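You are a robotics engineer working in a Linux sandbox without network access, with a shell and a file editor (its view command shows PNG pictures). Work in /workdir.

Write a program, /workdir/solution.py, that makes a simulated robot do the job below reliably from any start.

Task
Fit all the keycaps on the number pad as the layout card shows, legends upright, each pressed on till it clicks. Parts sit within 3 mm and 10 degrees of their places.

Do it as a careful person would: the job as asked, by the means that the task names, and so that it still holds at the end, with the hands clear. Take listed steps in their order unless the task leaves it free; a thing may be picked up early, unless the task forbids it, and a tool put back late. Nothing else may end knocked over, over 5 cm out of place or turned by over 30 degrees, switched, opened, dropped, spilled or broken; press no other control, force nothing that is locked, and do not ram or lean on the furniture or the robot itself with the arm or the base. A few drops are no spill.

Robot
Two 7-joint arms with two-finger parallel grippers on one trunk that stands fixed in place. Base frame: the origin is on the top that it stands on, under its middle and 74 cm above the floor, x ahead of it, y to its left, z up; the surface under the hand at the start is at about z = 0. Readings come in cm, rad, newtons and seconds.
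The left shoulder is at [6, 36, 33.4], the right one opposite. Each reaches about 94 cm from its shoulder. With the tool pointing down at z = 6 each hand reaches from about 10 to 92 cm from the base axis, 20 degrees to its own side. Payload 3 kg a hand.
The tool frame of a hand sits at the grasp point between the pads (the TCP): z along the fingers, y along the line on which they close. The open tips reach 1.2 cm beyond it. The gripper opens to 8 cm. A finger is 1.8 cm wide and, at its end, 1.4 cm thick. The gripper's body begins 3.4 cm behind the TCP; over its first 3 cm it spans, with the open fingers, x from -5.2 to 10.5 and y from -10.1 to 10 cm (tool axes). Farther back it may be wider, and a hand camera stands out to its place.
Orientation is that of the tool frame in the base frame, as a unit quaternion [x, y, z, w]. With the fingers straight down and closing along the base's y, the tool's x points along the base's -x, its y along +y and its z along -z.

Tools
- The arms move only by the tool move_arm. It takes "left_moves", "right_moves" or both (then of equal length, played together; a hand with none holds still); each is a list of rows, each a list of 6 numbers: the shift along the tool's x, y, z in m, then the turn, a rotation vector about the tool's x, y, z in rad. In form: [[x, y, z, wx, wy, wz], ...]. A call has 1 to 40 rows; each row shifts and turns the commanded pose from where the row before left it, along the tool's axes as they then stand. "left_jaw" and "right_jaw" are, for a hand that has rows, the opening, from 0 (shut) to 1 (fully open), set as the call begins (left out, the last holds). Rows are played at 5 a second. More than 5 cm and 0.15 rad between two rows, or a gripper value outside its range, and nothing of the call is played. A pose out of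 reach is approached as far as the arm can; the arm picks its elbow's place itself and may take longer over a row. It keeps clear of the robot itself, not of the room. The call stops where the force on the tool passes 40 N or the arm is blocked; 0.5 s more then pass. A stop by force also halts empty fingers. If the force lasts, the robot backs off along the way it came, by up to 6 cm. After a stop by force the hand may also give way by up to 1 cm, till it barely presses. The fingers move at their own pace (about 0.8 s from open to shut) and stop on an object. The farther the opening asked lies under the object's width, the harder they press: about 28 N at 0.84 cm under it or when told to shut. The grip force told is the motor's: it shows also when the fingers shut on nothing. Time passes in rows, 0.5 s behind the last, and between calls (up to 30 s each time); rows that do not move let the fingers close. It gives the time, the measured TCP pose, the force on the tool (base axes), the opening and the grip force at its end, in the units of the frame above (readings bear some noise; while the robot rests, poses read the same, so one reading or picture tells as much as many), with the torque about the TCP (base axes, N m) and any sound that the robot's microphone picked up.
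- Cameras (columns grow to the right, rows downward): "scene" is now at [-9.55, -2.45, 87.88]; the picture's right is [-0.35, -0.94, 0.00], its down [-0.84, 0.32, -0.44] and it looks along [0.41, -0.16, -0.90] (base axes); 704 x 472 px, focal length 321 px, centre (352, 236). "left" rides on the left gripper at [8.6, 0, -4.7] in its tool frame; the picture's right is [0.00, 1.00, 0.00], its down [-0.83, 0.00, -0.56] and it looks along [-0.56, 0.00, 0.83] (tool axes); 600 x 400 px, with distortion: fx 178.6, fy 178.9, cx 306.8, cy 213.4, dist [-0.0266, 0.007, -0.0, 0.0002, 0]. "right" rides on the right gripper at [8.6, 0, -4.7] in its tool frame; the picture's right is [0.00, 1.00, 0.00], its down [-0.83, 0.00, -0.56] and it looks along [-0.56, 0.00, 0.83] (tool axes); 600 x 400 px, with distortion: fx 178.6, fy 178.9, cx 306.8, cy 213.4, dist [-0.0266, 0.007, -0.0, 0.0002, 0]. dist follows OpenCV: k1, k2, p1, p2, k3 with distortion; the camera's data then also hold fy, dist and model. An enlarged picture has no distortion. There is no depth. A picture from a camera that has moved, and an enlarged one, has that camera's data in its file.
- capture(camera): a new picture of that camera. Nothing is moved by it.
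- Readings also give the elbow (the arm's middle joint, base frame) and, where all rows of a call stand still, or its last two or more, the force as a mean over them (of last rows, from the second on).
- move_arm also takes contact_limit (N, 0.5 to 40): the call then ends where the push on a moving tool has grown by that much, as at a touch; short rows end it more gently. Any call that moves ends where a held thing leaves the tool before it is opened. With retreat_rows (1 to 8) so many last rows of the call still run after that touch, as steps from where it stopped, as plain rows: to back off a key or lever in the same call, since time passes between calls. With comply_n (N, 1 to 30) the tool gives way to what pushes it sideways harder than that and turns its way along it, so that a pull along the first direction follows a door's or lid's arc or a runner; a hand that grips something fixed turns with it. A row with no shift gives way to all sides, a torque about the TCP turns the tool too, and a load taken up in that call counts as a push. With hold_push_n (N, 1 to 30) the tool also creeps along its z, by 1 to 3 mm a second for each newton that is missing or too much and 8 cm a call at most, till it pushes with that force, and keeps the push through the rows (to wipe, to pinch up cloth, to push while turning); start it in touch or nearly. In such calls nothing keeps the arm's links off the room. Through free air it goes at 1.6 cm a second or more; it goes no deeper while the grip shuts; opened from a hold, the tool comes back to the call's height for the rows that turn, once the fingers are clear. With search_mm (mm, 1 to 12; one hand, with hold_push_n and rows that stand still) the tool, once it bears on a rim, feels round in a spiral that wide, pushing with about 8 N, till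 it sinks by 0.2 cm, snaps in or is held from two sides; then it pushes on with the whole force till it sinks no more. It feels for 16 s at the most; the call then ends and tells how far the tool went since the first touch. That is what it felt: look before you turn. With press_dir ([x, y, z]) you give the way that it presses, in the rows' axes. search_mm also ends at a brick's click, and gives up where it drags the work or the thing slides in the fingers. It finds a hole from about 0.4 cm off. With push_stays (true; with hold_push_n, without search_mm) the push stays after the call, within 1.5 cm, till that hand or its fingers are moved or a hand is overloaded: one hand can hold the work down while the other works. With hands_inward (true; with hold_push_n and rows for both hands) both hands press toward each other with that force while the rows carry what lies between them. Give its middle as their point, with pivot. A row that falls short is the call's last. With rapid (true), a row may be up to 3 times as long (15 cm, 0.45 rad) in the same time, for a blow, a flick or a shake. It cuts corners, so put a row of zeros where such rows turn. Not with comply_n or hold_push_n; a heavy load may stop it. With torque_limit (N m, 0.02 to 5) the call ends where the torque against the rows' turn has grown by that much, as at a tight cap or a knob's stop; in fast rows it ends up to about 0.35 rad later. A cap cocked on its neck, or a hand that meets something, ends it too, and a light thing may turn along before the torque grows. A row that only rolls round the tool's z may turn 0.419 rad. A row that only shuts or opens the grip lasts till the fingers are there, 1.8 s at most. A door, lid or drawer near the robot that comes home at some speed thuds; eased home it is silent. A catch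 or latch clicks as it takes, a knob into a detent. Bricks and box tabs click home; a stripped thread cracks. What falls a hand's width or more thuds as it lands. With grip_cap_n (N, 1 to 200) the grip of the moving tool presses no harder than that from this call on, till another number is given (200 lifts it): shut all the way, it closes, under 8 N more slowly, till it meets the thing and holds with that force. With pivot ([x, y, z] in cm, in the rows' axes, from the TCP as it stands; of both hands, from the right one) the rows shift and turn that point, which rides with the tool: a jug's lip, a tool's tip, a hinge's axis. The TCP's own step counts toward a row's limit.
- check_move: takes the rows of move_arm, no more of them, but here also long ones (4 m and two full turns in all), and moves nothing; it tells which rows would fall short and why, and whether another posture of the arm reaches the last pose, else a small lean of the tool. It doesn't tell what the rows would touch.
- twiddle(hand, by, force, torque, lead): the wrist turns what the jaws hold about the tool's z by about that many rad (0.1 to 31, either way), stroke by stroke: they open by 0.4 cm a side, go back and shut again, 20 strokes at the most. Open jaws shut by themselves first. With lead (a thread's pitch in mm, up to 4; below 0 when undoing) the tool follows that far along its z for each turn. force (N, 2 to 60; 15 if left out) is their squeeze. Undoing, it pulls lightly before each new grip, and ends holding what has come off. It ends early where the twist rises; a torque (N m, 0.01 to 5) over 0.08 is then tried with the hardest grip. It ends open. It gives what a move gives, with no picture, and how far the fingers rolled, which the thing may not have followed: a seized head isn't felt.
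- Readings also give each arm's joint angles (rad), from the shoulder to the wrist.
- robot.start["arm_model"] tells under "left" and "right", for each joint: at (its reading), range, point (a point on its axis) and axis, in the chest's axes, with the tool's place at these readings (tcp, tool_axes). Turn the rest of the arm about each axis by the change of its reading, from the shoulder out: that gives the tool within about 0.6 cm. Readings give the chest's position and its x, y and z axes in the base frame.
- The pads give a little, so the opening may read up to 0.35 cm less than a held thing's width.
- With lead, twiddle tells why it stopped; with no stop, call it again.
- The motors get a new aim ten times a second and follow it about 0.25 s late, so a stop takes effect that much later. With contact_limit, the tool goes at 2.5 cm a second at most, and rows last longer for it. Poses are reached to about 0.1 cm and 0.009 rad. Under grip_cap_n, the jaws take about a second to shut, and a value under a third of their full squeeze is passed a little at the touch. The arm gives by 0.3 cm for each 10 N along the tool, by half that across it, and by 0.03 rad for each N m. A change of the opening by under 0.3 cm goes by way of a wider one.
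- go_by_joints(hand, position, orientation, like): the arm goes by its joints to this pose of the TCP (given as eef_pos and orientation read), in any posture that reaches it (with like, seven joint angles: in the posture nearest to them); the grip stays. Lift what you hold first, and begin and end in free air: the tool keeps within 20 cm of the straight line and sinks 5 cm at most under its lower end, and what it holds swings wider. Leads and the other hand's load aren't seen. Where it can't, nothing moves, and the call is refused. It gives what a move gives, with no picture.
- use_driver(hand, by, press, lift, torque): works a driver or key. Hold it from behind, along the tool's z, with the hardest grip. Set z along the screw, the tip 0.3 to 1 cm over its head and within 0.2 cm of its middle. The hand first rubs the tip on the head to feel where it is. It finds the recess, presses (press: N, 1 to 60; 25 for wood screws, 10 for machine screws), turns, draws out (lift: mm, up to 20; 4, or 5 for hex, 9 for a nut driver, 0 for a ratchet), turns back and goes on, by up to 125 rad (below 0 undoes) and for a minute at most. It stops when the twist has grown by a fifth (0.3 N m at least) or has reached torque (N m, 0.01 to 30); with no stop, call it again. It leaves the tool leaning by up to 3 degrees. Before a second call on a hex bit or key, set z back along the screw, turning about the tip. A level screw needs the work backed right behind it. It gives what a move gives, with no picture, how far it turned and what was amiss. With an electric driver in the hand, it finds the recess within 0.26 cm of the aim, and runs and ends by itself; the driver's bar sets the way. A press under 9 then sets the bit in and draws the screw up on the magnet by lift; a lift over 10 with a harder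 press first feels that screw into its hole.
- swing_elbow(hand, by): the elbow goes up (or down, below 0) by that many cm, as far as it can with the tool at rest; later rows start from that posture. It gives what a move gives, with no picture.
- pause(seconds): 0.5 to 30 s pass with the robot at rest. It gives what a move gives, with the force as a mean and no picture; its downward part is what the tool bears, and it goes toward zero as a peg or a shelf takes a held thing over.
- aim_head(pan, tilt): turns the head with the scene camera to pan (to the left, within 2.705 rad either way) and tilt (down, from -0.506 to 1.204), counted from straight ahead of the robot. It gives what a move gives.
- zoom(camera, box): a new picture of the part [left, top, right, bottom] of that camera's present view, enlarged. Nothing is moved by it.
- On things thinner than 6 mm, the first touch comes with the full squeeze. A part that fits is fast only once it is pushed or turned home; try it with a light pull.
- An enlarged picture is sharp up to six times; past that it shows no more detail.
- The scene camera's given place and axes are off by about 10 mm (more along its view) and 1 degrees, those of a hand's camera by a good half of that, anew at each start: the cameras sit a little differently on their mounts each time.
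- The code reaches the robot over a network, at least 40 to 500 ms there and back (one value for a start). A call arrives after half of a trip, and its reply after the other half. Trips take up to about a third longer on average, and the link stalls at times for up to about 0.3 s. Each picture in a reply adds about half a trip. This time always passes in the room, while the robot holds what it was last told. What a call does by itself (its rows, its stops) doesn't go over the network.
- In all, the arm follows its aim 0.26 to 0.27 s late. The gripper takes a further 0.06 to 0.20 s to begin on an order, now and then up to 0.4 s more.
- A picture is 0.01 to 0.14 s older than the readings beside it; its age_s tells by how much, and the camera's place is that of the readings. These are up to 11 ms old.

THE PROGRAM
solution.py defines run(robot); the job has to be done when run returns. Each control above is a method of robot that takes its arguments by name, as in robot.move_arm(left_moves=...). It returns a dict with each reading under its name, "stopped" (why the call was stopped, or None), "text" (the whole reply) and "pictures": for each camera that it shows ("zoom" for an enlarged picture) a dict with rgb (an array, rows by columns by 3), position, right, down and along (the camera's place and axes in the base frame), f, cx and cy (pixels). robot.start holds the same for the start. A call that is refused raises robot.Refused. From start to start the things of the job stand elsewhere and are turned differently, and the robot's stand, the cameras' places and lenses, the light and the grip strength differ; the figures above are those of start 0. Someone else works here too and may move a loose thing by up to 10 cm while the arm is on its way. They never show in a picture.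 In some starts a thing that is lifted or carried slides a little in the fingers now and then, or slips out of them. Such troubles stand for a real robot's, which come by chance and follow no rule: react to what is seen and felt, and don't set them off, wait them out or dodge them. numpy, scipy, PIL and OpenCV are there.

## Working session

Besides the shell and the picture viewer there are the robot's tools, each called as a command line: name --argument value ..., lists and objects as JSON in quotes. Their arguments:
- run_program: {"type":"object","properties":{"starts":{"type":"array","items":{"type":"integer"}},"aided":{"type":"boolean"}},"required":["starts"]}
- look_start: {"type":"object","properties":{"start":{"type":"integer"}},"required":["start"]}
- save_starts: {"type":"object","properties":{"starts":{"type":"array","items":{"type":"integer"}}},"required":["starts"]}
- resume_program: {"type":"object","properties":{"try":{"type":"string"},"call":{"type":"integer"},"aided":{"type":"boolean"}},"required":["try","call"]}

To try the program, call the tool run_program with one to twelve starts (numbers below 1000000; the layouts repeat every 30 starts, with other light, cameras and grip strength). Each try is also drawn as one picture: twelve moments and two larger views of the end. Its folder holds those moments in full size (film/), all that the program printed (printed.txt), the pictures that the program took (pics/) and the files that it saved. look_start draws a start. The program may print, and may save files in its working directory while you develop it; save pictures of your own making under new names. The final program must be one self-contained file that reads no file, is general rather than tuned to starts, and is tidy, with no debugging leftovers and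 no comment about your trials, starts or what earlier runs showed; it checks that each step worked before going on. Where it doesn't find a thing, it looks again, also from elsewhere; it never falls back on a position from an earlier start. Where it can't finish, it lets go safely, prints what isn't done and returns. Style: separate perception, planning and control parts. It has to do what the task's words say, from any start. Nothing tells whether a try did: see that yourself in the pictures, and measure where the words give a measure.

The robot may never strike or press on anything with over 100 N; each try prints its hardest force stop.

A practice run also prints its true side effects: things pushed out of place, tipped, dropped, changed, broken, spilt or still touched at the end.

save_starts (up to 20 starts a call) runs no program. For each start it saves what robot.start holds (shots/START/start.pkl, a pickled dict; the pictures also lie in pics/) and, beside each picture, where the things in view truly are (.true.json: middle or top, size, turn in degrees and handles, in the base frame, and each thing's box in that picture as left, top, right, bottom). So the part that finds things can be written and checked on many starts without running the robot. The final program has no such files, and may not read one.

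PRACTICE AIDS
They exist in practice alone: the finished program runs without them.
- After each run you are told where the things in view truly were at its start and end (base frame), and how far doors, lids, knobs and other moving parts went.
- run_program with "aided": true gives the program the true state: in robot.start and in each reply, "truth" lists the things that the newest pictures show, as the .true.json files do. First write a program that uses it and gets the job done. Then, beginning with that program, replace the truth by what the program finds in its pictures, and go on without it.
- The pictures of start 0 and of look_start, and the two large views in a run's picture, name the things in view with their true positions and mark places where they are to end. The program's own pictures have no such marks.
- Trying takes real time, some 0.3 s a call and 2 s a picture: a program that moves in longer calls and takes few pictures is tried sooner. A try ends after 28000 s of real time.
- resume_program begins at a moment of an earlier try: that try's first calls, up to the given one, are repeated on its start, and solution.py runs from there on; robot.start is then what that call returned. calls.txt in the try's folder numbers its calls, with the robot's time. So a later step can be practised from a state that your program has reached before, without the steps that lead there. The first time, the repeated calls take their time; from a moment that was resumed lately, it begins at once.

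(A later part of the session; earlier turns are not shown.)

```bash
cd /workdir && cat src/p1.py
```

```text
# ======================================================================================
# Perception
# ======================================================================================

class View:
    """A picture with its pinhole camera; `error` corrects the camera's stated mounting."""

    def __init__(self, picture, error=None):
        self.picture = picture
        self.rgb = np.asarray(picture['rgb'])[..., :3]
        self.centre = np.array([picture['cx'], picture['cy']], float)
        self.correct(np.zeros(7) if error is None else error)
        self.grey = cv2.GaussianBlur(self.rgb.mean(2).astype(np.float32), (0, 0), 0.7)
        self._tints = None

    def correct(self, error):
        """error: shift and turn (rad) in the camera's axes, then the focal length's share."""
        axes = np.array([self.picture[k] for k in ('right', 'down', 'along')], float).T
        self.position = np.array(self.picture['position']) + axes @ error[:3]
        self.axes = axes @ Rotation.from_rotvec(error[3:6]).as_matrix()
        self.f = self.picture['f'] * (1 + error[6])
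        return self

    def project(self, points):
        local = (np.asarray(points) - self.position) @ self.axes
        return local[..., :2] / np.maximum(local[..., 2:], 0.1) * self.f + self.centre

    def locate(self, pixels, z):
        """Where the pixels' rays meet the level z."""
        flat = (np.asarray(pixels, float) - self.centre) / self.f
        rays = np.concatenate([flat, np.ones_like(flat[..., :1])], -1) @ self.axes.T
        return self.position + rays * (z - self.position[2]) / np.minimum(rays[..., 2:], -0.02)

    def scale(self, point):
        """Pixels to the cm at a point."""
        return self.f / np.linalg.norm(point - self.position)

    def shows(self, points, border=2):
        pixels = self.project(points)
        return np.all((pixels > border) & (pixels < np.array(self.rgb.shape[1::-1]) - border), -1)

    def sample(self, image, points):
        pixels = self.project(points).astype(np.float32)
        return cv2.remap(image, pixels[..., 0], pixels[..., 1], cv2.INTER_LINEAR)

    @property
    def tints(self):
        """Redness, blueness and brightness as logarithms, against the work top's grey."""
        if self._tints is None:
            log = np.log(cv2.GaussianBlur(self.rgb.astype(np.float32), (0, 0), 1.0) + 5)
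            tints = np.dstack([log[..., 0] - log[..., 1], log[..., 2] - log[..., 1], log.mean(2)])
            rows, columns = np.mgrid[:tints.shape[0]:6, :tints.shape[1]:6]
            ground = self.locate(np.dstack([columns, rows]), 0)
            on_top = (abs(ground[..., 0] - 25) < 21) & (abs(ground[..., 1]) < 42)
            grey = tints[::6, ::6][on_top] if on_top.sum() > 200 else tints.reshape(-1, 3)
            self._tints = tints - np.median(grey, 0).astype(np.float32)
        return self._tints

    def colours(self):
        """Masks of the three colours that the caps come in."""
        red, blue = self.tints[..., 0], self.tints[..., 1]
        return {'teal': red < -0.25,
                'orange': (red > 0.35) & (blue < -0.15),
                'cream': (red - blue > 0.11) & (red < 0.25) & (red > -0.05) & (blue > -0.5)}


def blobs(mask, least=8):
    """The outlines of a mask's patches."""
    outlines = cv2.findContours(mask.astype(np.uint8), cv2.RETR_CCOMP, cv2.CHAIN_APPROX_NONE)
    if not outlines[0]:
        return []
    return [o[:, 0] for o, link in zip(outlines[0], outlines[1][0])
            if link[3] < 0 and cv2.contourArea(o) >= least]


def middle(outline):
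    moments = cv2.moments(cv2.convexHull(outline.astype(np.float32)))
    return np.array([moments['m10'], moments['m01']]) / max(moments['m00'], 1e-9)


def area(view, outline, z):
    """An outline's area in square cm, if it lies at the level z."""
    return cv2.contourArea(view.locate(cv2.convexHull(outline)[:, 0], z)[:, :2].astype(np.float32))


def opened(mask, size):
    return cv2.morphologyEx(mask.astype(np.uint8), cv2.MORPH_OPEN, np.ones((size, size), np.uint8))


def closed(mask, size):
    return cv2.morphologyEx(mask.astype(np.uint8), cv2.MORPH_CLOSE, np.ones((size, size), np.uint8))


# ---- the layout card -----------------------------------------------------------------

TILE_SCALE = 1.24  # a cm of a cap's top, measured on the card's tiles at the pad's own size
FACE_CELL = 0.03
LEGIBLE = 0.7


@dataclass
class Legend:
    colour: str
    face: np.ndarray


def face_grid(key, margin):
    """Points on the printed part of a cap's top (a long cap's first square), as a picture."""
    reach = np.arange(-19 - margin, 20 + margin) * FACE_CELL
    x, y = np.meshgrid(reach, -reach)
    extra = cap_size(key)
    return np.dstack([x - extra[0] / 2, y + extra[1] / 2, np.full_like(x, CAP_HEIGHT)])


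def find_chart(view):
    """The picture box round the card's chart of keys: the largest teal patch with orange."""
    colours = view.colours()
    best = None
    for outline in blobs(closed(colours['teal'] | colours['orange'], 5), 150):
        x, y, w, h = cv2.boundingRect(outline)
        teal, orange = (colours[c][y:y + h, x:x + w].sum() for c in ('teal', 'orange'))
        if 0.15 * teal < orange < 0.5 * teal and 0.8 < h / w < 1.7 and (best is None or teal > best[0]):
            best = teal, (x - 0.1 * w, y - 0.1 * h, x + 1.1 * w, y + 1.1 * h)


def read_chart(view):
    """The look of every key, from a view that the chart fills; None if it can't be read."""
    box = find_chart(view)
    if box is None:
        return None
    light = view.tints[..., 2]
    inside = light > cv2.medianBlur(light, 5) - 0.04
    tiles = [(cv2.contourArea(cv2.convexHull(o)), middle(o), colour)
             for colour, mask in view.colours().items() for o in blobs(opened(mask & inside, 3), 300)]
    size = (box[2] - box[0]) * (box[3] - box[1]) / 36
    tiles = [t for t in tiles if 0.4 * size < t[0] < 2.8 * size
             and box[0] < t[1][0] < box[2] and box[1] < t[1][1] < box[3]]
    if len(tiles) < len(GRID):
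        return None
    seen = np.array([t[1] for t in tiles])
    guess = (KEY_XY - KEY_XY.mean(0)) / KEY_XY.std(0) * [1, -1] * seen.std(0) + seen.mean(0)
    for _ in range(4):
        order = linear_sum_assignment(np.linalg.norm(guess[:, None] - seen, axis=2) ** 2)[1]
        warp = cv2.findHomography(KEY_XY, seen[order])[0]
        guess = cv2.perspectiveTransform(KEY_XY[None], warp)[0]
    if np.abs(guess - seen[order]).max() > 0.08 * np.sqrt(size):
        return None
    legends = []
    for key in KEYS:
        face = face_grid(key, 0)[..., :2]
        corner = cap_size(key) / 2 * [-1, 1]
        pixels = cv2.perspectiveTransform(KEY_XY[key] + corner + TILE_SCALE * (face - corner), warp)
        pixels = pixels.astype(np.float32)
        legends.append(Legend(tiles[order[key]][2], cv2.remap(view.grey, pixels, None, cv2.INTER_LINEAR)))
    return legends


# ---- keycaps -------------------------------------------------------------------------

def cap_size(key):
    """A cap's extra length along its x and y, over that of a square one."""
    return KEY_PITCH * (np.array(GRID[key][2:]) - 1.0)


def rounded_square(side, extra, radius, z):
    angles = np.radians([q + a for q in (0, 90, 180, 270) for a in (1, 30, 60, 89)])
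    arc = np.c_[np.cos(angles), np.sin(angles)]
    return np.c_[np.sign(arc) * ((side + extra) / 2 - radius) + radius * arc, np.full(len(arc), z)]


def cap_shape(extra):
    """Points whose hull is a cap, about the middle of its base."""
    return np.vstack([rounded_square(CAP_BASE, extra, 0.11, 0), rounded_square(CAP_TOP, extra, 0.2, CAP_HEIGHT)])


def outside(pixels, corners):
    """How far the pixels lie outside the corners' hull."""
    hull = corners[cv2.convexHull(corners.astype(np.float32), returnPoints=False)[:, 0]]
    edges = np.roll(hull, -1, 0) - hull
    normals = np.c_[edges[:, 1], -edges[:, 0]] / (np.linalg.norm(edges, axis=1)[:, None] + 1e-9)
    return (pixels @ normals.T - (hull * normals).sum(1)).max(1)


def trace(view, outline):
    """A patch's outline anew, halfway between its own colour and that round it."""
    x, y, w, h = cv2.boundingRect(outline)
    pad = max(6, min(w, h) // 4)
    x0, y0 = max(x - pad, 0), max(y - pad, 0)
    tints = view.tints[y0:y + h + pad, x0:x + w + pad]
    patch = cv2.fillConvexPoly(np.zeros(tints.shape[:2], np.uint8), cv2.convexHull(outline - [x0, y0]), 1)
    near = cv2.dilate(patch, np.ones((pad, pad), np.uint8))
    if near.all():
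        return outline
    own, ground = np.median(tints[patch > 0], 0), np.median(tints[near == 0], 0)
    way = (own - ground)[:2]
    share = (tints[..., :2] - ground[:2]) @ way / (way @ way + 1e-6)
    core = cv2.erode(patch, np.ones((pad, pad), np.uint8))
    found = blobs(opened(((share > 0.5) & (near > 0) & (tints[..., 2] > own[2] - 0.9)) | (core > 0), 3))
    return max(found, key=cv2.contourArea) + [x0, y0] if found else outline


@dataclass
class Cap:
    """A cap's pose (the middle of its base, and its turn); if it stands upright, also its outline in a view."""
    key: int
    position: np.ndarray
    turn: Rotation
    sighting: tuple = None

    @property
    def yaw(self):
        """Taken from the more level one of its x and y."""
        x, y = self.turn.apply([[1, 0, 0], [0, 1, 0]])
        return np.degrees(np.arctan2(x[1], x[0]) if abs(x[2]) <= abs(y[2]) else np.arctan2(-y[0], y[1]))

    @property
    def middle(self):
        return self.place([0, 0, CAP_HEIGHT / 2])

    @property
    def points(self):
        return self.place(cap_shape(cap_size(self.key)))

    def place(self, points):
        points = np.asarray(points, float)
        return self.turn.apply(points.reshape(-1, 3)).reshape(points.shape) + self.position


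def read_legend(view, cap, legend, margin=4):
    """How well the cap's top bears the legend (up to 1), and where that puts the cap."""
    face = view.sample(view.grey, cap.place(face_grid(cap.key, margin)))
    scores = cv2.matchTemplate(face, legend.face, cv2.TM_CCOEFF_NORMED)
    row, column = np.unravel_index(scores.argmax(), scores.shape)
    return scores.max(), cap.place(np.array([column - margin, margin - row, 0]) * FACE_CELL)


def cap_outlines(view, colour):
    """Outlines of the patches of that colour that are as large as a cap."""
    scale = view.scale(view.locate(np.array(view.rgb.shape[1::-1]) / 2, 0.6))
    coloured = view.colours()[colour]
    mask = closed(opened(coloured, 2), max(3, int(0.3 * scale)))
    for patch in blobs(mask):
        if cv2.contourArea(patch) < 14 * scale ** 2:
            cv2.fillPoly(mask, [patch], 1)
    outlines = []
    for patch in blobs(opened(mask, max(3, int(0.3 * scale))), 0.4 * scale ** 2):
        if 1.2 < area(view, patch, 0.6) < 14 and view.shows(view.locate(patch, 0.6), 3).all():
            if coloured[cv2.fillPoly(np.zeros_like(mask), [patch], 1) > 0].mean() > 0.6:
                outlines.append(trace(view, patch))
    return outlines


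def fit_cap(cap):
    """The cap, shifted and turned on its level till it fills its outline; and the misfit in cm."""
    view, outline = cap.sighting
    outline, scale = outline[::max(1, len(outline) // 80)].astype(float), view.scale(cap.middle)
    shape = cap_shape(cap_size(cap.key))

    def moved(change):
        return replace(cap, position=cap.position + np.r_[change[:2], 0], turn=spin(change[2]) * cap.turn)

    def misfit(change):
        bleed = change[3]
        return np.r_[outside(outline, view.project(moved(change).place(shape))) / scale - bleed, 2 * bleed]

    fit = least_squares(misfit, np.zeros(4), loss='cauchy', f_scale=0.04, x_scale='jac', max_nfev=30, ftol=1e-4)
    return moved(fit.x), np.percentile(np.abs(fit.fun), 70)


def fit_upright(view, outline, key):
    """An upright cap of that key's size in an outline; which way its legend faces is left open."""
    level = TRAY_FLOOR / 2
    centre, sides, angle = cv2.minAreaRect(view.locate(outline, level + 0.45)[:, :2].astype(np.float32))
    extra = cap_size(key)
    if (sides[0] > sides[1]) != (extra[0] > extra[1]):
        angle += 90
    return min((fit_cap(Cap(key, np.r_[centre, level], spin(angle + off), (view, outline)))
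                for off in ((0,) if extra.any() else (0, 45))), key=lambda fit: fit[1])


def best_reading(view, cap, key, legends):
    """A fitted cap taken for that key: its score, and its pose with the legend's way up."""
    same = np.array_equal(cap_size(key), cap_size(cap.key))
    quarters = range(4) if not cap_size(key).any() else (0, 2) if same else (1, 3)
    trials = [replace(cap, key=key, turn=spin(cap.yaw + 90 * q)) for q in quarters]
    return max(((read_legend(view, trial, legends[key])[0], trial) for trial in trials), key=lambda r: r[0])


def find_caps(views, legends, keys):
    """The upright caps of those keys that the views show, by key."""
    spots = []
    for view in views:
        for colour in {legends[key].colour for key in keys}:
            for outline in cap_outlines(view, colour):
                long = area(view, outline, 0.6) > 6.2
                alike = [k for k in KEYS if legends[k].colour == colour and cap_size(k).any() == long]
                cap, misfit = fit_upright(view, outline, alike[0]) if alike else (None, np.inf)
                if misfit < 0.12:
                    readings = {k: best_reading(view, cap, k, legends) for k in alike}
                    spots.append((max(score for score, _ in readings.values()), cap.position, readings))
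    distinct = []
    for spot in sorted(spots, key=lambda spot: -spot[0]):
        if spot[0] > LEGIBLE and all(np.linalg.norm(spot[1] - other[1]) > 1.2 for other in distinct):
            distinct.append(spot)
    scores = np.array([[spot[2].get(k, [0])[0] for k in KEYS] for spot in distinct]).reshape(-1, len(KEYS))
    return {key: distinct[i][2][key][1] for i, key in zip(*linear_sum_assignment(-scores))
            if key in keys and scores[i, key] > max(LEGIBLE, distinct[i][0] - 0.04)}
```

```bash
cd /workdir && cat src/p1b.py src/p1c.py
```

```text
# ---- the number pad ------------------------------------------------------------------

STEM_LEVEL = 2.3
SEATED_LEVEL, RESTING_LEVEL = 2.24, 2.4  # a cap's base: clicked home, and loose on its stem
SEATED_TOP = SEATED_LEVEL + CAP_HEIGHT
PRESSED_TOP = SEATED_TOP - 0.35  # at the end of the key's travel


@dataclass
class Frame:
    """The place and turn of something that lies flat."""
    x: float
    y: float
    yaw: float

    def place(self, local, z):
        local = np.asarray(local, float)
        return spin(self.yaw).apply(np.insert(local, 2, z, -1)) + [self.x, self.y, 0]


class Pad(Frame):
    def cap(self, key, level=SEATED_LEVEL):
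        return Cap(key, self.place(KEY_XY[key], level), spin(self.yaw))


def stem_mask(view):
    return (view.tints[..., 0] > 0.4) & (view.tints[..., 1] > -0.22)


def find_pad(views, covers, region):
    """The pad's rough pose in an area (x0, x1, y0, y1); covers: the colours of the caps on it."""
    cell = 0.2
    xs, ys = np.arange(region[0] - 6, region[1] + 6, cell), np.arange(region[2] - 6, region[3] + 6, cell)
    ground = np.dstack([*np.meshgrid(xs, ys, indexing='ij'), np.zeros((len(xs), len(ys)))])
    maps = {}
    for view in views:
        for colour, mask in dict(view.colours(), stem=stem_mask(view)).items():
            level = STEM_LEVEL if colour == 'stem' else SEATED_TOP
            seen = view.sample(mask.astype(np.float32), ground + [0, 0, level])
            maps[colour] = np.maximum(maps.get(colour, 0), seen)
    for colour in maps:
        maps[colour] = cv2.GaussianBlur(maps[colour], (0, 0), 1.2 if colour == 'stem' else 2.5)
    maps['stem'] = np.minimum(2.2 * maps['stem'], 1.2)
    edge = int(6 / cell)
    best = 0, None
    for yaw in range(-180, 180, 3):
        shifts = np.round(Pad(0, 0, yaw).place(KEY_XY, 0)[:, :2] / cell).astype(int) + edge
        score = sum(maps[covers.get(key, 'stem')][i:len(xs) - 2 * edge + i, j:len(ys) - 2 * edge + j]
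                    for key, (i, j) in enumerate(shifts))
        i, j = np.unravel_index(score.argmax(), score.shape)
        if score[i, j] > best[0]:
            best = score[i, j], Pad(xs[i + edge], ys[j + edge], yaw)
    return best[1] if best[0] > 8 else None


def see_stems(view, pad, keys, reach=0.7):
    """The pixels of those keys' bare stems that lie near where the pad would have them."""
    scale = view.scale(pad.place([0, 0], STEM_LEVEL))
    found = [o for o in blobs(closed(stem_mask(view), max(1, int(0.12 * scale))))
             if 0.22 < area(view, o, STEM_LEVEL) < 0.8]
    if not found:
        return {}
    pixels = np.array([middle(o) for o in found])
    places = view.locate(pixels, STEM_LEVEL)
    seen = {}
    for key in keys:
        gaps = np.linalg.norm(places - pad.place(KEY_XY[key], STEM_LEVEL), axis=1)
        if gaps.min() < reach:
            seen[key] = pixels[gaps.argmin()]
    return seen


def track_pad(view, pad, seated, legends, in_the_way):
    """The pad's exact pose from its stems and seated caps, with the keys seen; None if it has gone.

    in_the_way: points whose hull hides a part of the picture.
    """
    screen = view.project(in_the_way)

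    def in_sight(key):
        point = pad.place(KEY_XY[key], SEATED_TOP if key in seated else STEM_LEVEL)
        ray, scale = view.position - point, view.scale(point)
        return (view.shows(point, 0.8 * scale) and outside(view.project(point[None]), screen)[0] > 0.4 * scale
                and np.hypot(*ray[:2]) < 0.9 * ray[2])

    expected = [key for key in KEYS if in_sight(key)]
    stems = see_stems(view, pad, [key for key in expected if key not in seated])
    marks = {key: (view.locate(pixel, STEM_LEVEL), 1.0) for key, pixel in stems.items()}
    for key in set(expected) & set(seated):
        score, position = read_legend(view, pad.cap(key), legends[key], margin=16)
        if score > LEGIBLE:
            marks[key] = position, 0.3
    if not marks or len(marks) < 0.65 * len(expected):
        return None, []

    def misfit(change):
        trial = Pad(*(change + [pad.x, pad.y, pad.yaw]))
        gaps = [weight * (place - trial.place(KEY_XY[key], 0))[:2] for key, (place, weight) in marks.items()]
        return np.r_[np.ravel(gaps), 0.02 * change]

    change = least_squares(misfit, np.zeros(3), loss='soft_l1', f_scale=0.03).x
    return Pad(*(change + [pad.x, pad.y, pad.yaw])), list(marks)


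def calibrate(sightings, pad):
    """A hand camera's mounting error and the pad's pose, from stems seen from several sides."""
    spread = np.array([1.0] * 3 + [0.02] * 3 + [0.0002])

    def misfit(numbers):
        trial = Pad(*(numbers[7:10] + [pad.x, pad.y, pad.yaw]))
        gaps = [view.correct(numbers[:7]).locate(list(stems.values()), STEM_LEVEL)
                - trial.place(KEY_XY[list(stems)], STEM_LEVEL) for view, stems in sightings]
        return np.r_[np.vstack(gaps)[:, :2].ravel(), 0.02 * numbers[:7] / spread]

    fit = least_squares(misfit, np.zeros(10), loss='soft_l1', f_scale=0.03, x_scale='jac')
    return fit.x[:7], Pad(*(fit.x[7:] + [pad.x, pad.y, pad.yaw])), np.median(np.abs(misfit(fit.x)))


# ---- the rest of the work top --------------------------------------------------------

def find_trays(view):
    """The dark square trays."""
    cell = 0.25
    xs, ys = np.arange(4, 58, cell), np.arange(-48, 48, cell)
    ground = np.dstack([*np.meshgrid(xs, ys), np.full((len(ys), len(xs)), 0.6)])
    light = view.sample(view.tints[..., 2], ground)
    trays = []
    for darkness in (0.45, 0.35, 0.6, 0.8):
        dark = opened(closed(light < -darkness, 3), 7)
        for outline in blobs(opened(cv2.fillPoly(dark, blobs(dark), 1), 13), 200 / cell ** 2):
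            (x, y), sides, angle = cv2.minAreaRect((outline * cell + [xs[0], ys[0]]).astype(np.float32))
            if max(abs(np.array(sides) - 18)) < 1.3 and all(np.hypot(x - t.x, y - t.y) > 10 for t in trays):
                trays.append(Frame(x, y, angle))
    return trays


def find_tents(view):
    """The ends of the front foot of every folded card that stands behind the work."""
    tints = view.tints
    warmth = tints[..., 0] - tints[..., 1]
    paper = (warmth + 0.35 * tints[..., 2] > 0.11) | (abs(warmth) > 0.08)
    rows, columns = np.mgrid[:paper.shape[0], :paper.shape[1]]
    ground = view.locate(np.dstack([columns, rows]), 0)
    behind = (abs(ground[..., 0] - 55) < 13) & (ground[..., 1] > -42) & (ground[..., 1] < 75)
    feet = []
    for outline in blobs(opened(closed(paper & behind, 4), 4), 500):
        hull = cv2.convexHull(view.locate(outline, 0)[:, :2].astype(np.float32))
        corners = cv2.approxPolyDP(hull, 1.0, True)[:, 0]
        edges = [(a, b) for a, b in zip(corners, np.roll(corners, -1, 0))
                 if abs(a[1] - b[1]) > max(10, 1.5 * abs(a[0] - b[0]))]
        if edges:
            foot = min(edges, key=lambda edge: edge[0][0] + edge[1][0])
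            feet.append(np.array(sorted(foot, key=lambda end: end[1]), float))
    return feet


class SceneMap:
    """Turns places that the scene camera gives into true ones, learnt from the hands' cameras."""

    def __init__(self):
        self.seen, self.true = [], []
        self.terms = np.zeros((3, 2))

    @staticmethod
    def basis(points):
        return np.insert((np.asarray(points)[..., :2] - [28, 0]) / 100, 2, 1, -1)

    def __call__(self, points):
        return np.asarray(points)[..., :2] + self.basis(points) @ self.terms

    def learn(self, seen, true):
        self.seen.append(seen[:2])
        self.true.append(true[:2])
        basis = self.basis(self.seen)
        self.terms = np.linalg.solve(basis.T @ basis + 0.006 * np.eye(3),
                                     basis.T @ (np.array(self.true) - self.seen))

# ---- caps that have tumbled ----------------------------------------------------------

# A cap's edges by their corners (four of the base, four of the top) and the faces that meet there.
EDGES = np.array([edge for i, j in ((0, 1), (1, 2), (2, 3), (3, 0))
                  for edge in ((i, j, i, 4), (i + 4, j + 4, i, 5), (j, j + 4, i, j))])
FACE_NORMALS = np.array([[0, -1, 0.2], [1, 0, 0.2], [0, 1, 0.2], [-1, 0, 0.2], [0, 0, -1], [0, 0, 1]], np.float32)
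BEARINGS = 12


def cap_corners(key):
    """A cap's corners, about its middle."""
    signs = np.array([[-1, -1], [1, -1], [1, 1], [-1, 1]])
    return np.vstack([np.c_[signs * (side + cap_size(key)) / 2, np.full(4, z * CAP_HEIGHT)]
                      for side, z in ((CAP_BASE - 0.04, -0.5), (CAP_TOP, 0.5))]).astype(np.float32)


class Clues:
    """For every pixel of a view, how far (in cm) it is to a colour and to an edge of each bearing."""

    def __init__(self, view, colour, point):
        self.view, scale = view, view.scale(point)
        mask = closed(opened(view.colours()[colour], 3), int(0.3 * scale))
        self.to_colour = cv2.distanceTransform(1 - mask, cv2.DIST_L2, 3) / scale
        tints = cv2.GaussianBlur(view.tints * np.float32([1, 1, 2]), (0, 0), 0.025 * scale)
        dx, dy = (cv2.Sobel(tints, cv2.CV_32F, *order) for order in ((1, 0), (0, 1)))
        strongest = (dx ** 2 + dy ** 2).argmax(2)[..., None]
        dx, dy = (np.take_along_axis(d, strongest, 2)[..., 0] for d in (dx, dy))
        grain = np.median(np.hypot(dx, dy))
        edges = cv2.Canny(*(np.int16(np.clip(100 * d / grain, -2e4, 2e4)) for d in (dx, dy)), 200, 350, L2gradient=True)
        bearing = np.degrees(np.arctan2(dy, dx)) + 90
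        self.to_edge = np.array([cv2.distanceTransform(
            np.uint8((edges == 0) | (abs(wrap(bearing - 180 * b / BEARINGS, 180)) > 17)), cv2.DIST_L2, 3)
            for b in range(BEARINGS)]) / np.float32(scale)

    def index(self, pixels):
        columns, rows = np.moveaxis(np.clip(pixels + 0.5, 0, np.array(self.to_colour.shape[::-1]) - 1).astype(int), -1, 0)
        return rows, columns

    def misfit(self, corners, middles, turns, slack):
        """For many poses of a cap at once: from 0, where its edges and colour are all there, up to 2."""
        pixels = self.view.project(middles[:, None] + corners @ turns.transpose(0, 2, 1)).astype(np.float32)
        facing = ((self.view.position - middles)[:, None] @ turns)[:, 0] @ FACE_NORMALS.T > 0.8
        starts, spans = pixels[:, EDGES[:, 0]], pixels[:, EDGES[:, 1]] - pixels[:, EDGES[:, 0]]
        weights = (facing[:, EDGES[:, 2]] | facing[:, EDGES[:, 3]]) * np.hypot(spans[..., 0], spans[..., 1])
        bearings = np.round(np.arctan2(spans[..., 1], spans[..., 0]) * BEARINGS / np.pi).astype(int) % BEARINGS
        gaps = sum(np.minimum(self.to_edge[(bearings, *self.index(starts + share * spans))], slack)
                   for share in (0.2, 0.5, 0.8)) / 3
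        inner = 0.85 * pixels + 0.15 * pixels.mean(1, keepdims=True)
        return ((gaps * weights).sum(1) / weights.sum(1) + np.minimum(self.to_colour[self.index(inner)], slack).mean(1)) / slack


def find_stray(views, key, colour, places):
    """A cap of that key's size and colour, lying in any way with its middle near one of the places.

    Gives the cap and its misfit; the search narrows a crowd of random poses down to the best one.
    """
    clues, corners = [Clues(view, colour, places.mean(0)) for view in views], cap_corners(key)
    rim = 0.35 * np.vstack([np.eye(3), -np.eye(3)])
    coloured = sum(clue.to_colour[clue.index(clue.view.project(places[:, None] + rim))].max(1) < 0.1 for clue in clues)
    places = places[coloured >= len(clues) - 1]
    if not len(places):
        return None, np.inf

    def misfits(middles, turns, slack):
        return np.concatenate([sum(clue.misfit(corners, middles[i:i + 5000], turns[i:i + 5000], slack) for clue in clues)
                               for i in range(0, len(middles), 5000)]) / len(clues)

    random = np.random.default_rng(0)
    count = int(np.clip(60 * len(places), 30000, 250000))
    middles = places[random.integers(len(places), size=count)] + random.uniform(-0.1, 0.1, (count, 3))
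    turns = Rotation.from_quat(random.normal(size=(count, 4))).as_matrix()
    for crowd, slack, rounds in ((4000, 0.35, 12), (1000, 0.22, 25), (200, 0.14, 40), (40, 0.1, 80)):
        scores = misfits(middles, turns, slack)
        best = np.argsort(scores)[:crowd]
        middles, turns, scores = middles[best], turns[best], scores[best]
        for _ in range(rounds):
            stride = slack * random.uniform(0.05, 0.6, (len(best), 1))
            shifted = middles + stride * random.normal(size=middles.shape)
            turned = Rotation.from_rotvec(1.3 * stride * random.normal(size=middles.shape)).as_matrix() @ turns
            trial = misfits(shifted, turned, slack)
            better = trial < scores
            middles[better], turns[better], scores[better] = shifted[better], turned[better], trial[better]
    turn = Rotation.from_matrix(turns[scores.argmin()])
    return Cap(key, middles[scores.argmin()] - turn.apply([0, 0, CAP_HEIGHT / 2]), turn), scores.min()
```

```bash
cd /workdir && cat src/p2.py
```

```text
# ======================================================================================
# Planning
# ======================================================================================

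# A hand's pose is an array: the TCP's x, y, z, its yaw, and its pitch from pointing down.
# At yaw 0 the camera is on the robot's side; a pitch above 0 raises the camera.
SHOULDERS = {'left': np.array([6.0, 36.0, 33.4]), 'right': np.array([6.0, -36.0, 33.4])}
OUTWARD = {'left': 1, 'right': -1}
CENTRE = np.array([28.0, 0, 0])

# Parts of the hand, in the tool's axes.
CAMERA = np.array([8.6, 0, -4.7])
TIPS = np.array([0, 0, 1.2])
PINCH = np.array([-0.7, 0, 1.2])
PRESS = np.array([-0.9, 0, 1.2])

PITCH = 15  # leaning thus, the fingers dip between seated caps with a corner only
GRIP_DEPTH = 0.4
CLEAR_LEVEL = 4.6  # whatever travels over the work top stays above this
TENT_HEIGHT, TENT_DEPTH, TENT_MARGIN = 27.0, 19.5, 1.3


def attitude(yaw, pitch):
    return spin(yaw) * Rotation.from_quat([0, 1, 0, 0]) * Rotation.from_euler('y', pitch, degrees=True)


def pose_at(point, yaw, pitch, part):
    """The hand's pose that brings a part of it to a point."""
    return np.r_[point - attitude(yaw, pitch).apply(part), yaw, pitch]


def parts_at(pose, parts):
    return attitude(*pose[3:]).apply(parts) + pose[:3]


def raised(pose, by):
    return pose + [0, 0, by, 0, 0]


def drawn_back(pose, by):
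    """The pose drawn back along the fingers, and raised clear of the work."""
    pose = np.r_[parts_at(pose, [0, 0, -by]), pose[3:]]
    return raised(pose, max(0, CLEAR_LEVEL - parts_at(pose, finger_points(0))[:, 2].min()))


def box_points(xs, ys, zs):
    return np.array(np.meshgrid(xs, ys, zs)).reshape(3, -1).T


def finger_points(opening):
    half = np.vstack([box_points([-0.9, 0, 0.9], opening / 2 + np.array([0, 0.7, 1.4]), [1.2]),
                      box_points([-0.9, 0.9], opening / 2 + np.array([0, 1.6]), [0.2]),
                      box_points([-0.9, 0, 0.9], [opening / 2 + 1.9], [-0.7]),
                      box_points([-1, 0, 1], [opening / 2 + 2.6], [-3.4])])
    return np.vstack([half, half * [1, -1, 1]])


HAND = np.vstack([box_points([-2.4, 2.4], np.linspace(-10.3, 10.3, 13), [-3.4]),
                  box_points([-3.2, 3.2], np.linspace(-10.3, 10.3, 13), [-6.5, -10]),
                  box_points([-5.2], np.linspace(-2.6, 2.6, 5), [-4.47, -5.6, -6.8, -8.2, -10]),
                  box_points([7.4, 9.6], [-1.4, 0, 1.4], [-4.0]), box_points([10.9], [-1.4, 0, 1.4], [-5.5, -7.5]),
                  [(5.2 * np.cos(a), 5.2 * np.sin(a), z) for a in np.radians(range(0, 360, 30))
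                   for z in range(-28, -11, 4)]])
# The robot keeps these points of the hand that far from the arms' columns, and 6 cm less from the mast.
GUARDED = np.array([[0, 0, -6.1], [8.6, 0, -6.3], [0, 8, -6], [0, -8, -6], [0, 0, -20]])
GUARDS = np.array([15.8, 12.1, 13.0, 13.0, 15.0]) - np.array([[0], [0], [6]])
POSTS = np.array([SHOULDERS['left'][:2], SHOULDERS['right'][:2], [0, 0]])


def tent_gap(points, foot):
    """How far the points stay from a folded card that stands behind its foot line."""
    along = (foot[1] - foot[0]) / np.linalg.norm(foot[1] - foot[0])
    offset = points[:, :2] - foot.mean(0)
    sideways = abs(offset @ along) - np.linalg.norm(foot[1] - foot[0]) / 2
    depth = abs(offset @ [along[1], -along[0]] - TENT_DEPTH / 2)
    slope = TENT_DEPTH / 2 / TENT_HEIGHT
    front = (depth - slope * (TENT_HEIGHT - points[:, 2])) / np.hypot(1, slope)
    return np.hypot(np.maximum(front, 0), np.maximum(sideways, 0)) + np.minimum(np.maximum(front, sideways), 0)


class Bench:
    """What stands on the work top: the folded cards, and the low things as upright blocks."""

    def __init__(self, tents, trays, pad, seated, caps):
        self.tents, self.pad, self.caps = tents, pad, caps
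        blocks = [('tray', tray.place([0, 0], TRAY_FLOOR), tray.yaw, [8.7, 8.7]) for tray in trays]
        blocks += [('rim', tray.place(8.7 * spin(side).apply([1, 0, 0])[:2], 0.9), tray.yaw + side, [0.6, 9.2])
                   for tray in trays for side in (0, 90, 180, 270)]
        blocks += [('pad', pad.place([0, 0.45], 1.6), pad.yaw, [4.6, 5.95]),
                   ('stems', pad.place([0, 0], STEM_LEVEL), pad.yaw, [3.7, 4.65])]
        blocks += [('seated', pad.place(KEY_XY[key], PRESSED_TOP - 0.08), pad.yaw, 0.95 + cap_size(key) / 2)
                   for key in seated]
        for key, cap in caps.items():
            shape = spin(-cap.yaw).apply(cap.points - cap.middle)
            blocks.append((str(key), cap.middle + [0, 0, shape[:, 2].max()], cap.yaw, abs(shape[:, :2]).max(0) + 0.05))
        self.names, self.tops, yaws, self.halves = (np.array(column) for column in zip(*blocks))
        self.axes = Rotation.from_euler('z', yaws[:, None], degrees=True).as_matrix()[:, :2, :2]

    def covering(self, points):
        """For each point, which blocks it lies over."""
        local = np.einsum('nmi,mij->nmj', np.atleast_2d(points)[:, None, :2] - self.tops[:, :2], self.axes)
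        return (abs(local) < self.halves).all(2)

    def over(self, name, point):
        return self.covering(point)[0, self.names == name].any()

    def floor(self, point):
        return TRAY_FLOOR if self.over('tray', point) else 0.0

    def height(self, points, but=None):
        """The level of what lies under each point, leaving out the loose cap of one key."""
        return np.where(self.covering(points) & (self.names != str(but)), self.tops[:, 2], 0).max(1)

    def shortfall(self, pose, opening, key):
        """How much higher a hand that is down at a cap must be to clear all else."""
        points = parts_at(pose, np.vstack([HAND, finger_points(opening)]))
        points = points[points[:, 2] < 6]
        return (self.height(points, key) + 0.15 - points[:, 2]).max()

    def room(self, pose, opening=3.0):
        """The hand's room, beyond the margins, from the standing cards and the robot's columns."""
        points = parts_at(pose, np.vstack([GUARDED, HAND, finger_points(opening)]))
        posts = np.linalg.norm(points[:len(GUARDED), :2] - POSTS[:, None], axis=2) - GUARDS
        return min([3 * posts.min()] + [tent_gap(points, foot).min() - TENT_MARGIN for foot in self.tents])

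    def open_ground(self, point):
        """Whether a loose cap could lie at a point."""
        return (0 < point[0] < 58 and abs(point[1]) < 50 and all(
            tent_gap(np.array([[x, point[1], 0]]), foot)[0] > -0.5 for foot in self.tents for x in (point[0], point[0] - 8)))


def wrist_yaw(side, point, yaw):
    """That yaw as the wrist can take it at a point, and its margin to the wrist's stops."""
    offset = point[:2] - SHOULDERS[side][:2]
    easiest = np.degrees(np.arctan2(offset[1], offset[0])) - 45 * OUTWARD[side]
    turn = wrap(yaw - easiest)
    return easiest + turn, 164 - abs(turn)


def for_arm(side, pose):
    return np.r_[pose[:3], wrist_yaw(side, pose, pose[3])[0], pose[4]]


def strain(side, pose):
    """How awkward a pose is for an arm: 0 is easy, infinite is out of the question."""
    root = parts_at(pose, [0, 0, -20.7])
    along = (pose[:3] - root) / 20.7
    crank = (SHOULDERS[side] - root) * [1, 1, 0]
    crank -= along * (crank @ along)
    crank /= np.linalg.norm(crank) + 1e-9
    reach, margin = np.linalg.norm(root + 8.8 * crank - SHOULDERS[side]), wrist_yaw(side, pose, pose[3])[1]
    if not 21.5 < reach < 70.5 or margin < 6 or crank[2] < -0.5:
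        return np.inf
    return max(0, 30 - reach) / 6 + max(0, reach - 60) / 6 + max(0, 60 - margin) / 30 + 3 * max(0, -0.3 - crank[2])


def routes(bench, start, goal):
    """Ways from one pose to another that keep clear of the tall things, simplest first."""
    def shifted(pose, x, y, lift):
        aside = (parts_at(pose, [0, 0, 10]) - pose[:3])[:2]
        return np.r_[x + aside[0], y + aside[1], max(start[2], goal[2]) + lift, pose[3:]]

    ends = start, goal
    backs = [drawn_back(pose, 8) for pose in ends]
    between = np.clip((start[1] + goal[1]) / 2, -8, 8)
    ways = [[], [shifted(pose, min(pose[0], 31), pose[1], 0) for pose in ends],
            [shifted(pose, 26, between, 2) for pose in ends], backs,
            [backs[0], *(shifted(pose, 26, between, 10) for pose in ends), backs[1]],
            [raised(pose, max(0, TENT_HEIGHT + 5 - pose[2])) for pose in ends]]
    least = min(0, bench.room(start) - 0.1, bench.room(goal) - 0.1)
    for way in ways:
        poses = [start] + way + [goal]
        if all(bench.room(pose) > least for a, b in zip(poses, poses[1:])
               for pose in np.linspace(a, b, 2 + int(abs(a - b)[:3].max() / 2 + abs(a - b)[3:].max() / 10))):
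            yield poses[1:]


def cheapest_first(options):
    return sorted((option for option in options if option[0] < np.inf), key=lambda option: option[0])


# ---- taking and laying down caps -----------------------------------------------------

@dataclass
class Grip:
    """A way to take a cap."""
    twist: float  # the hand's yaw against the cap's
    pitch: float
    width: float  # of the cap between the fingers
    part: np.ndarray  # of the fingers; it comes over the cap's middle
    level: float  # and lies that much higher

    @property
    def opening(self):
        return self.width + 0.8

    def pose(self, side, cap):
        return for_arm(side, pose_at(cap.middle + [0, 0, self.level], cap.yaw + self.twist, self.pitch, self.part))


def hover_pose(pose, key):
    """From the pose that lays a cap on its stem, the one that shows the stem beneath it."""
    return drawn_back(raised(pose, 2.0), 1.2 + 0.8 * cap_size(key).sum())


def seating_grips(bench, side, cap):
    """Shallow grips with which the arm can put the cap straight on its stem, with their costs."""
    for twist in (0, 90, 180, 270):
        extra = cap_size(cap.key)[0 if twist % 180 else 1]
        grip = Grip(twist, PITCH, 1.4 + extra, PINCH, CAP_HEIGHT / 2 - GRIP_DEPTH)
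        take, put = grip.pose(side, cap), grip.pose(side, bench.pad.cap(cap.key))
        room = min(bench.room(take, grip.opening), bench.room(put, grip.opening))
        if room > 0 and bench.shortfall(take, grip.opening, cap.key) < 0:
            yield (strain(side, take) + strain(side, put) + max(0, 4 - room) / 2 + extra
                   + abs(take[3] - put[3]) / 400), grip


def righting_pitch(up):
    """The hand's pitch that sets a held cap most upright, and the tilt that is left; up: in the tool's axes."""
    pitches = np.arange(-28, 51)
    lifts = -up[2] * np.cos(np.radians(pitches)) + up[0] * np.sin(np.radians(pitches))
    return pitches[lifts.argmax()], np.degrees(np.arccos(min(lifts.max(), 1)))


def fetching_grips(bench, side, cap):
    """Deep grips, also askew, to take a cap out of a tight place or to turn it over, with their costs."""
    axes, top = cap.turn.as_matrix(), cap.points[:, 2].max()
    for twist in range(0, 360, 15):
        closing = spin(cap.yaw + twist).apply([0, 1, 0])
        askew = np.degrees(np.arccos(min(abs(closing @ axes).max(), 1)))
        lengthwise = abs(closing @ axes[:, :2]) @ cap_size(cap.key) / KEY_PITCH
        if lengthwise > 0.6 and askew > 25:
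            continue
        for pitch in (PITCH, 0, -14, 35, 45, 49, 52, 55) + (() if cap.sighting else (-28,)):
            grip = Grip(twist, pitch, np.ptp(cap.points @ closing) + (0 if cap.sighting else 0.2), TIPS, -0.15)
            grip.level += max(0, bench.shortfall(grip.pose(side, cap), grip.opening, cap.key))
            take = grip.pose(side, cap)
            low, room = parts_at(take, finger_points(0))[:, 2].min(), bench.room(take, grip.opening)
            if room > -0.5 and low < min(top - 0.3, cap.middle[2] + 0.45):
                tilt = righting_pitch(attitude(*take[3:]).inv().apply(axes[:, 2]))[1]
                yield (strain(side, take) + max(0, 2.5 - room) + askew / 15 + abs(pitch) / 60 + tilt / 20
                       + 5 * max(0, low - cap.middle[2]) + lengthwise * axes[2, 2]), grip


def free_spots(bench, key):
    """Level places in the middle of the work top, roomiest first."""
    spots = box_points(np.arange(14, 38.0), np.arange(-24, 25.0), [0])
    spots[:, 2] = bench.height(spots)
    level, room = spots[:, 2] <= TRAY_FLOOR, np.zeros(len(spots))
    for radius in np.arange(1, 5.1, 0.5):
        for angle in range(0, 360, 20):
            level &= bench.height(spots + spin(angle).apply([radius, 0, 0])) == spots[:, 2]
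        room[level] = radius
    chosen = []
    for i in np.argsort(np.linalg.norm(spots - CENTRE, axis=1) / 10 - room):
        if room[i] > 1.9 + cap_size(key).sum() / 2 and all(np.linalg.norm(spots[i] - spot) > 3 for spot in chosen):
            chosen.append(spots[i])
    return chosen[:12]


def laying_poses(bench, side, held, opening, start):
    """Poses that set a held cap down on a free spot as upright as can be, best first."""
    pitch = righting_pitch(held.turn.apply([0, 0, 1]))[0]
    options = []
    for rank, spot in enumerate(free_spots(bench, held.key)):
        for yaw in range(0, 360, 30):
            pose = for_arm(side, pose_at(spot, yaw, pitch, held.middle))
            pose = raised(pose, spot[2] - parts_at(pose, held.points)[:, 2].min())
            short, room = max(0, bench.shortfall(pose, opening + 0.5, held.key)), bench.room(pose, opening)
            if short < 0.6 and room > 1:
                options.append((strain(side, pose) + rank / 4 + 3 * short + abs(pose[3] - start[3]) / 150
                                + max(0, 6 - room) / 3, raised(pose, short)))
    return [pose for _, pose in cheapest_first(options)]


def pressing_poses(bench, side, key):
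    """Poses over a cap that lies on its stem, from which to look at it and press it."""
    top = bench.pad.place(KEY_XY[key], RESTING_LEVEL + CAP_HEIGHT + 3)
    poses = [for_arm(side, pose_at(top, bench.pad.yaw + twist, PITCH, PRESS)) for twist in (0, 90, 180, 270)]
    return [pose for _, pose in cheapest_first((strain(side, pose), pose) for pose in poses
                                               if bench.room(raised(pose, -3.5)) > 0)]


# ---- looking with a hand's camera ----------------------------------------------------

def looking_poses(bench, side, point, eyes, start):
    """Poses that bring the camera to one of the eyes (the earlier the better) with the point in sight."""
    options = []
    for rank, eye in enumerate(eyes):
        for yaw in range(0, 360, 30):
            for pitch in (PITCH, 40):
                pose = for_arm(side, pose_at(point + eye, yaw, pitch, CAMERA))
                ray = attitude(*pose[3:]).inv().apply(-np.array(eye))
                if -1.0 < ray[0] / ray[2] < 0 and bench.room(pose) > 1.5:
                    options.append((strain(side, pose) + rank + pitch / 25 + abs(pose[3] - start[3]) / 100, pose))
    return [pose for _, pose in cheapest_first(options)]


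def overhead_poses(bench, side, point, height, start):
    inward = np.clip(CENTRE - point, -height, height) * [1, 1, 0]
    return looking_poses(bench, side, point, [share * inward + [0, 0, height] for share in (0, 0.35, 0.7)], start)[:10]


def calibration_poses(bench, side):
    """Groups of poses round the pad; one of each group is to be visited."""
    centre = bench.pad.place([0, 0], 0)
    easiest = wrist_yaw(side, centre, -100 * OUTWARD[side])[0]
    groups = []
    for turn, pitch, height, aside in ((120, 15, 12, 0), (60, 15, 15, 4), (60, 5, 10, -4), (0, 15, 9, 0),
                                       (-50, 25, 12, 4), (-50, 15, 15, -4), (-110, 15, 11, 0)):
        group = []
        for share, draw_in, lift in ((1, 0, 0), (1, 0.4, 3), (0.7, 0.4, 3), (0.7, 0.8, 6), (0.3, 0.8, 6)):
            yaw = easiest + share * turn * OUTWARD[side]
            point = centre + spin(yaw).apply([2, aside, height + lift]) + draw_in * (CENTRE - centre)
            pose = np.r_[point, yaw, pitch]
            if bench.room(pose) > 2.5 and strain(side, pose) < np.inf:
                group.append(pose)
        groups.append(group)
    return groups
```

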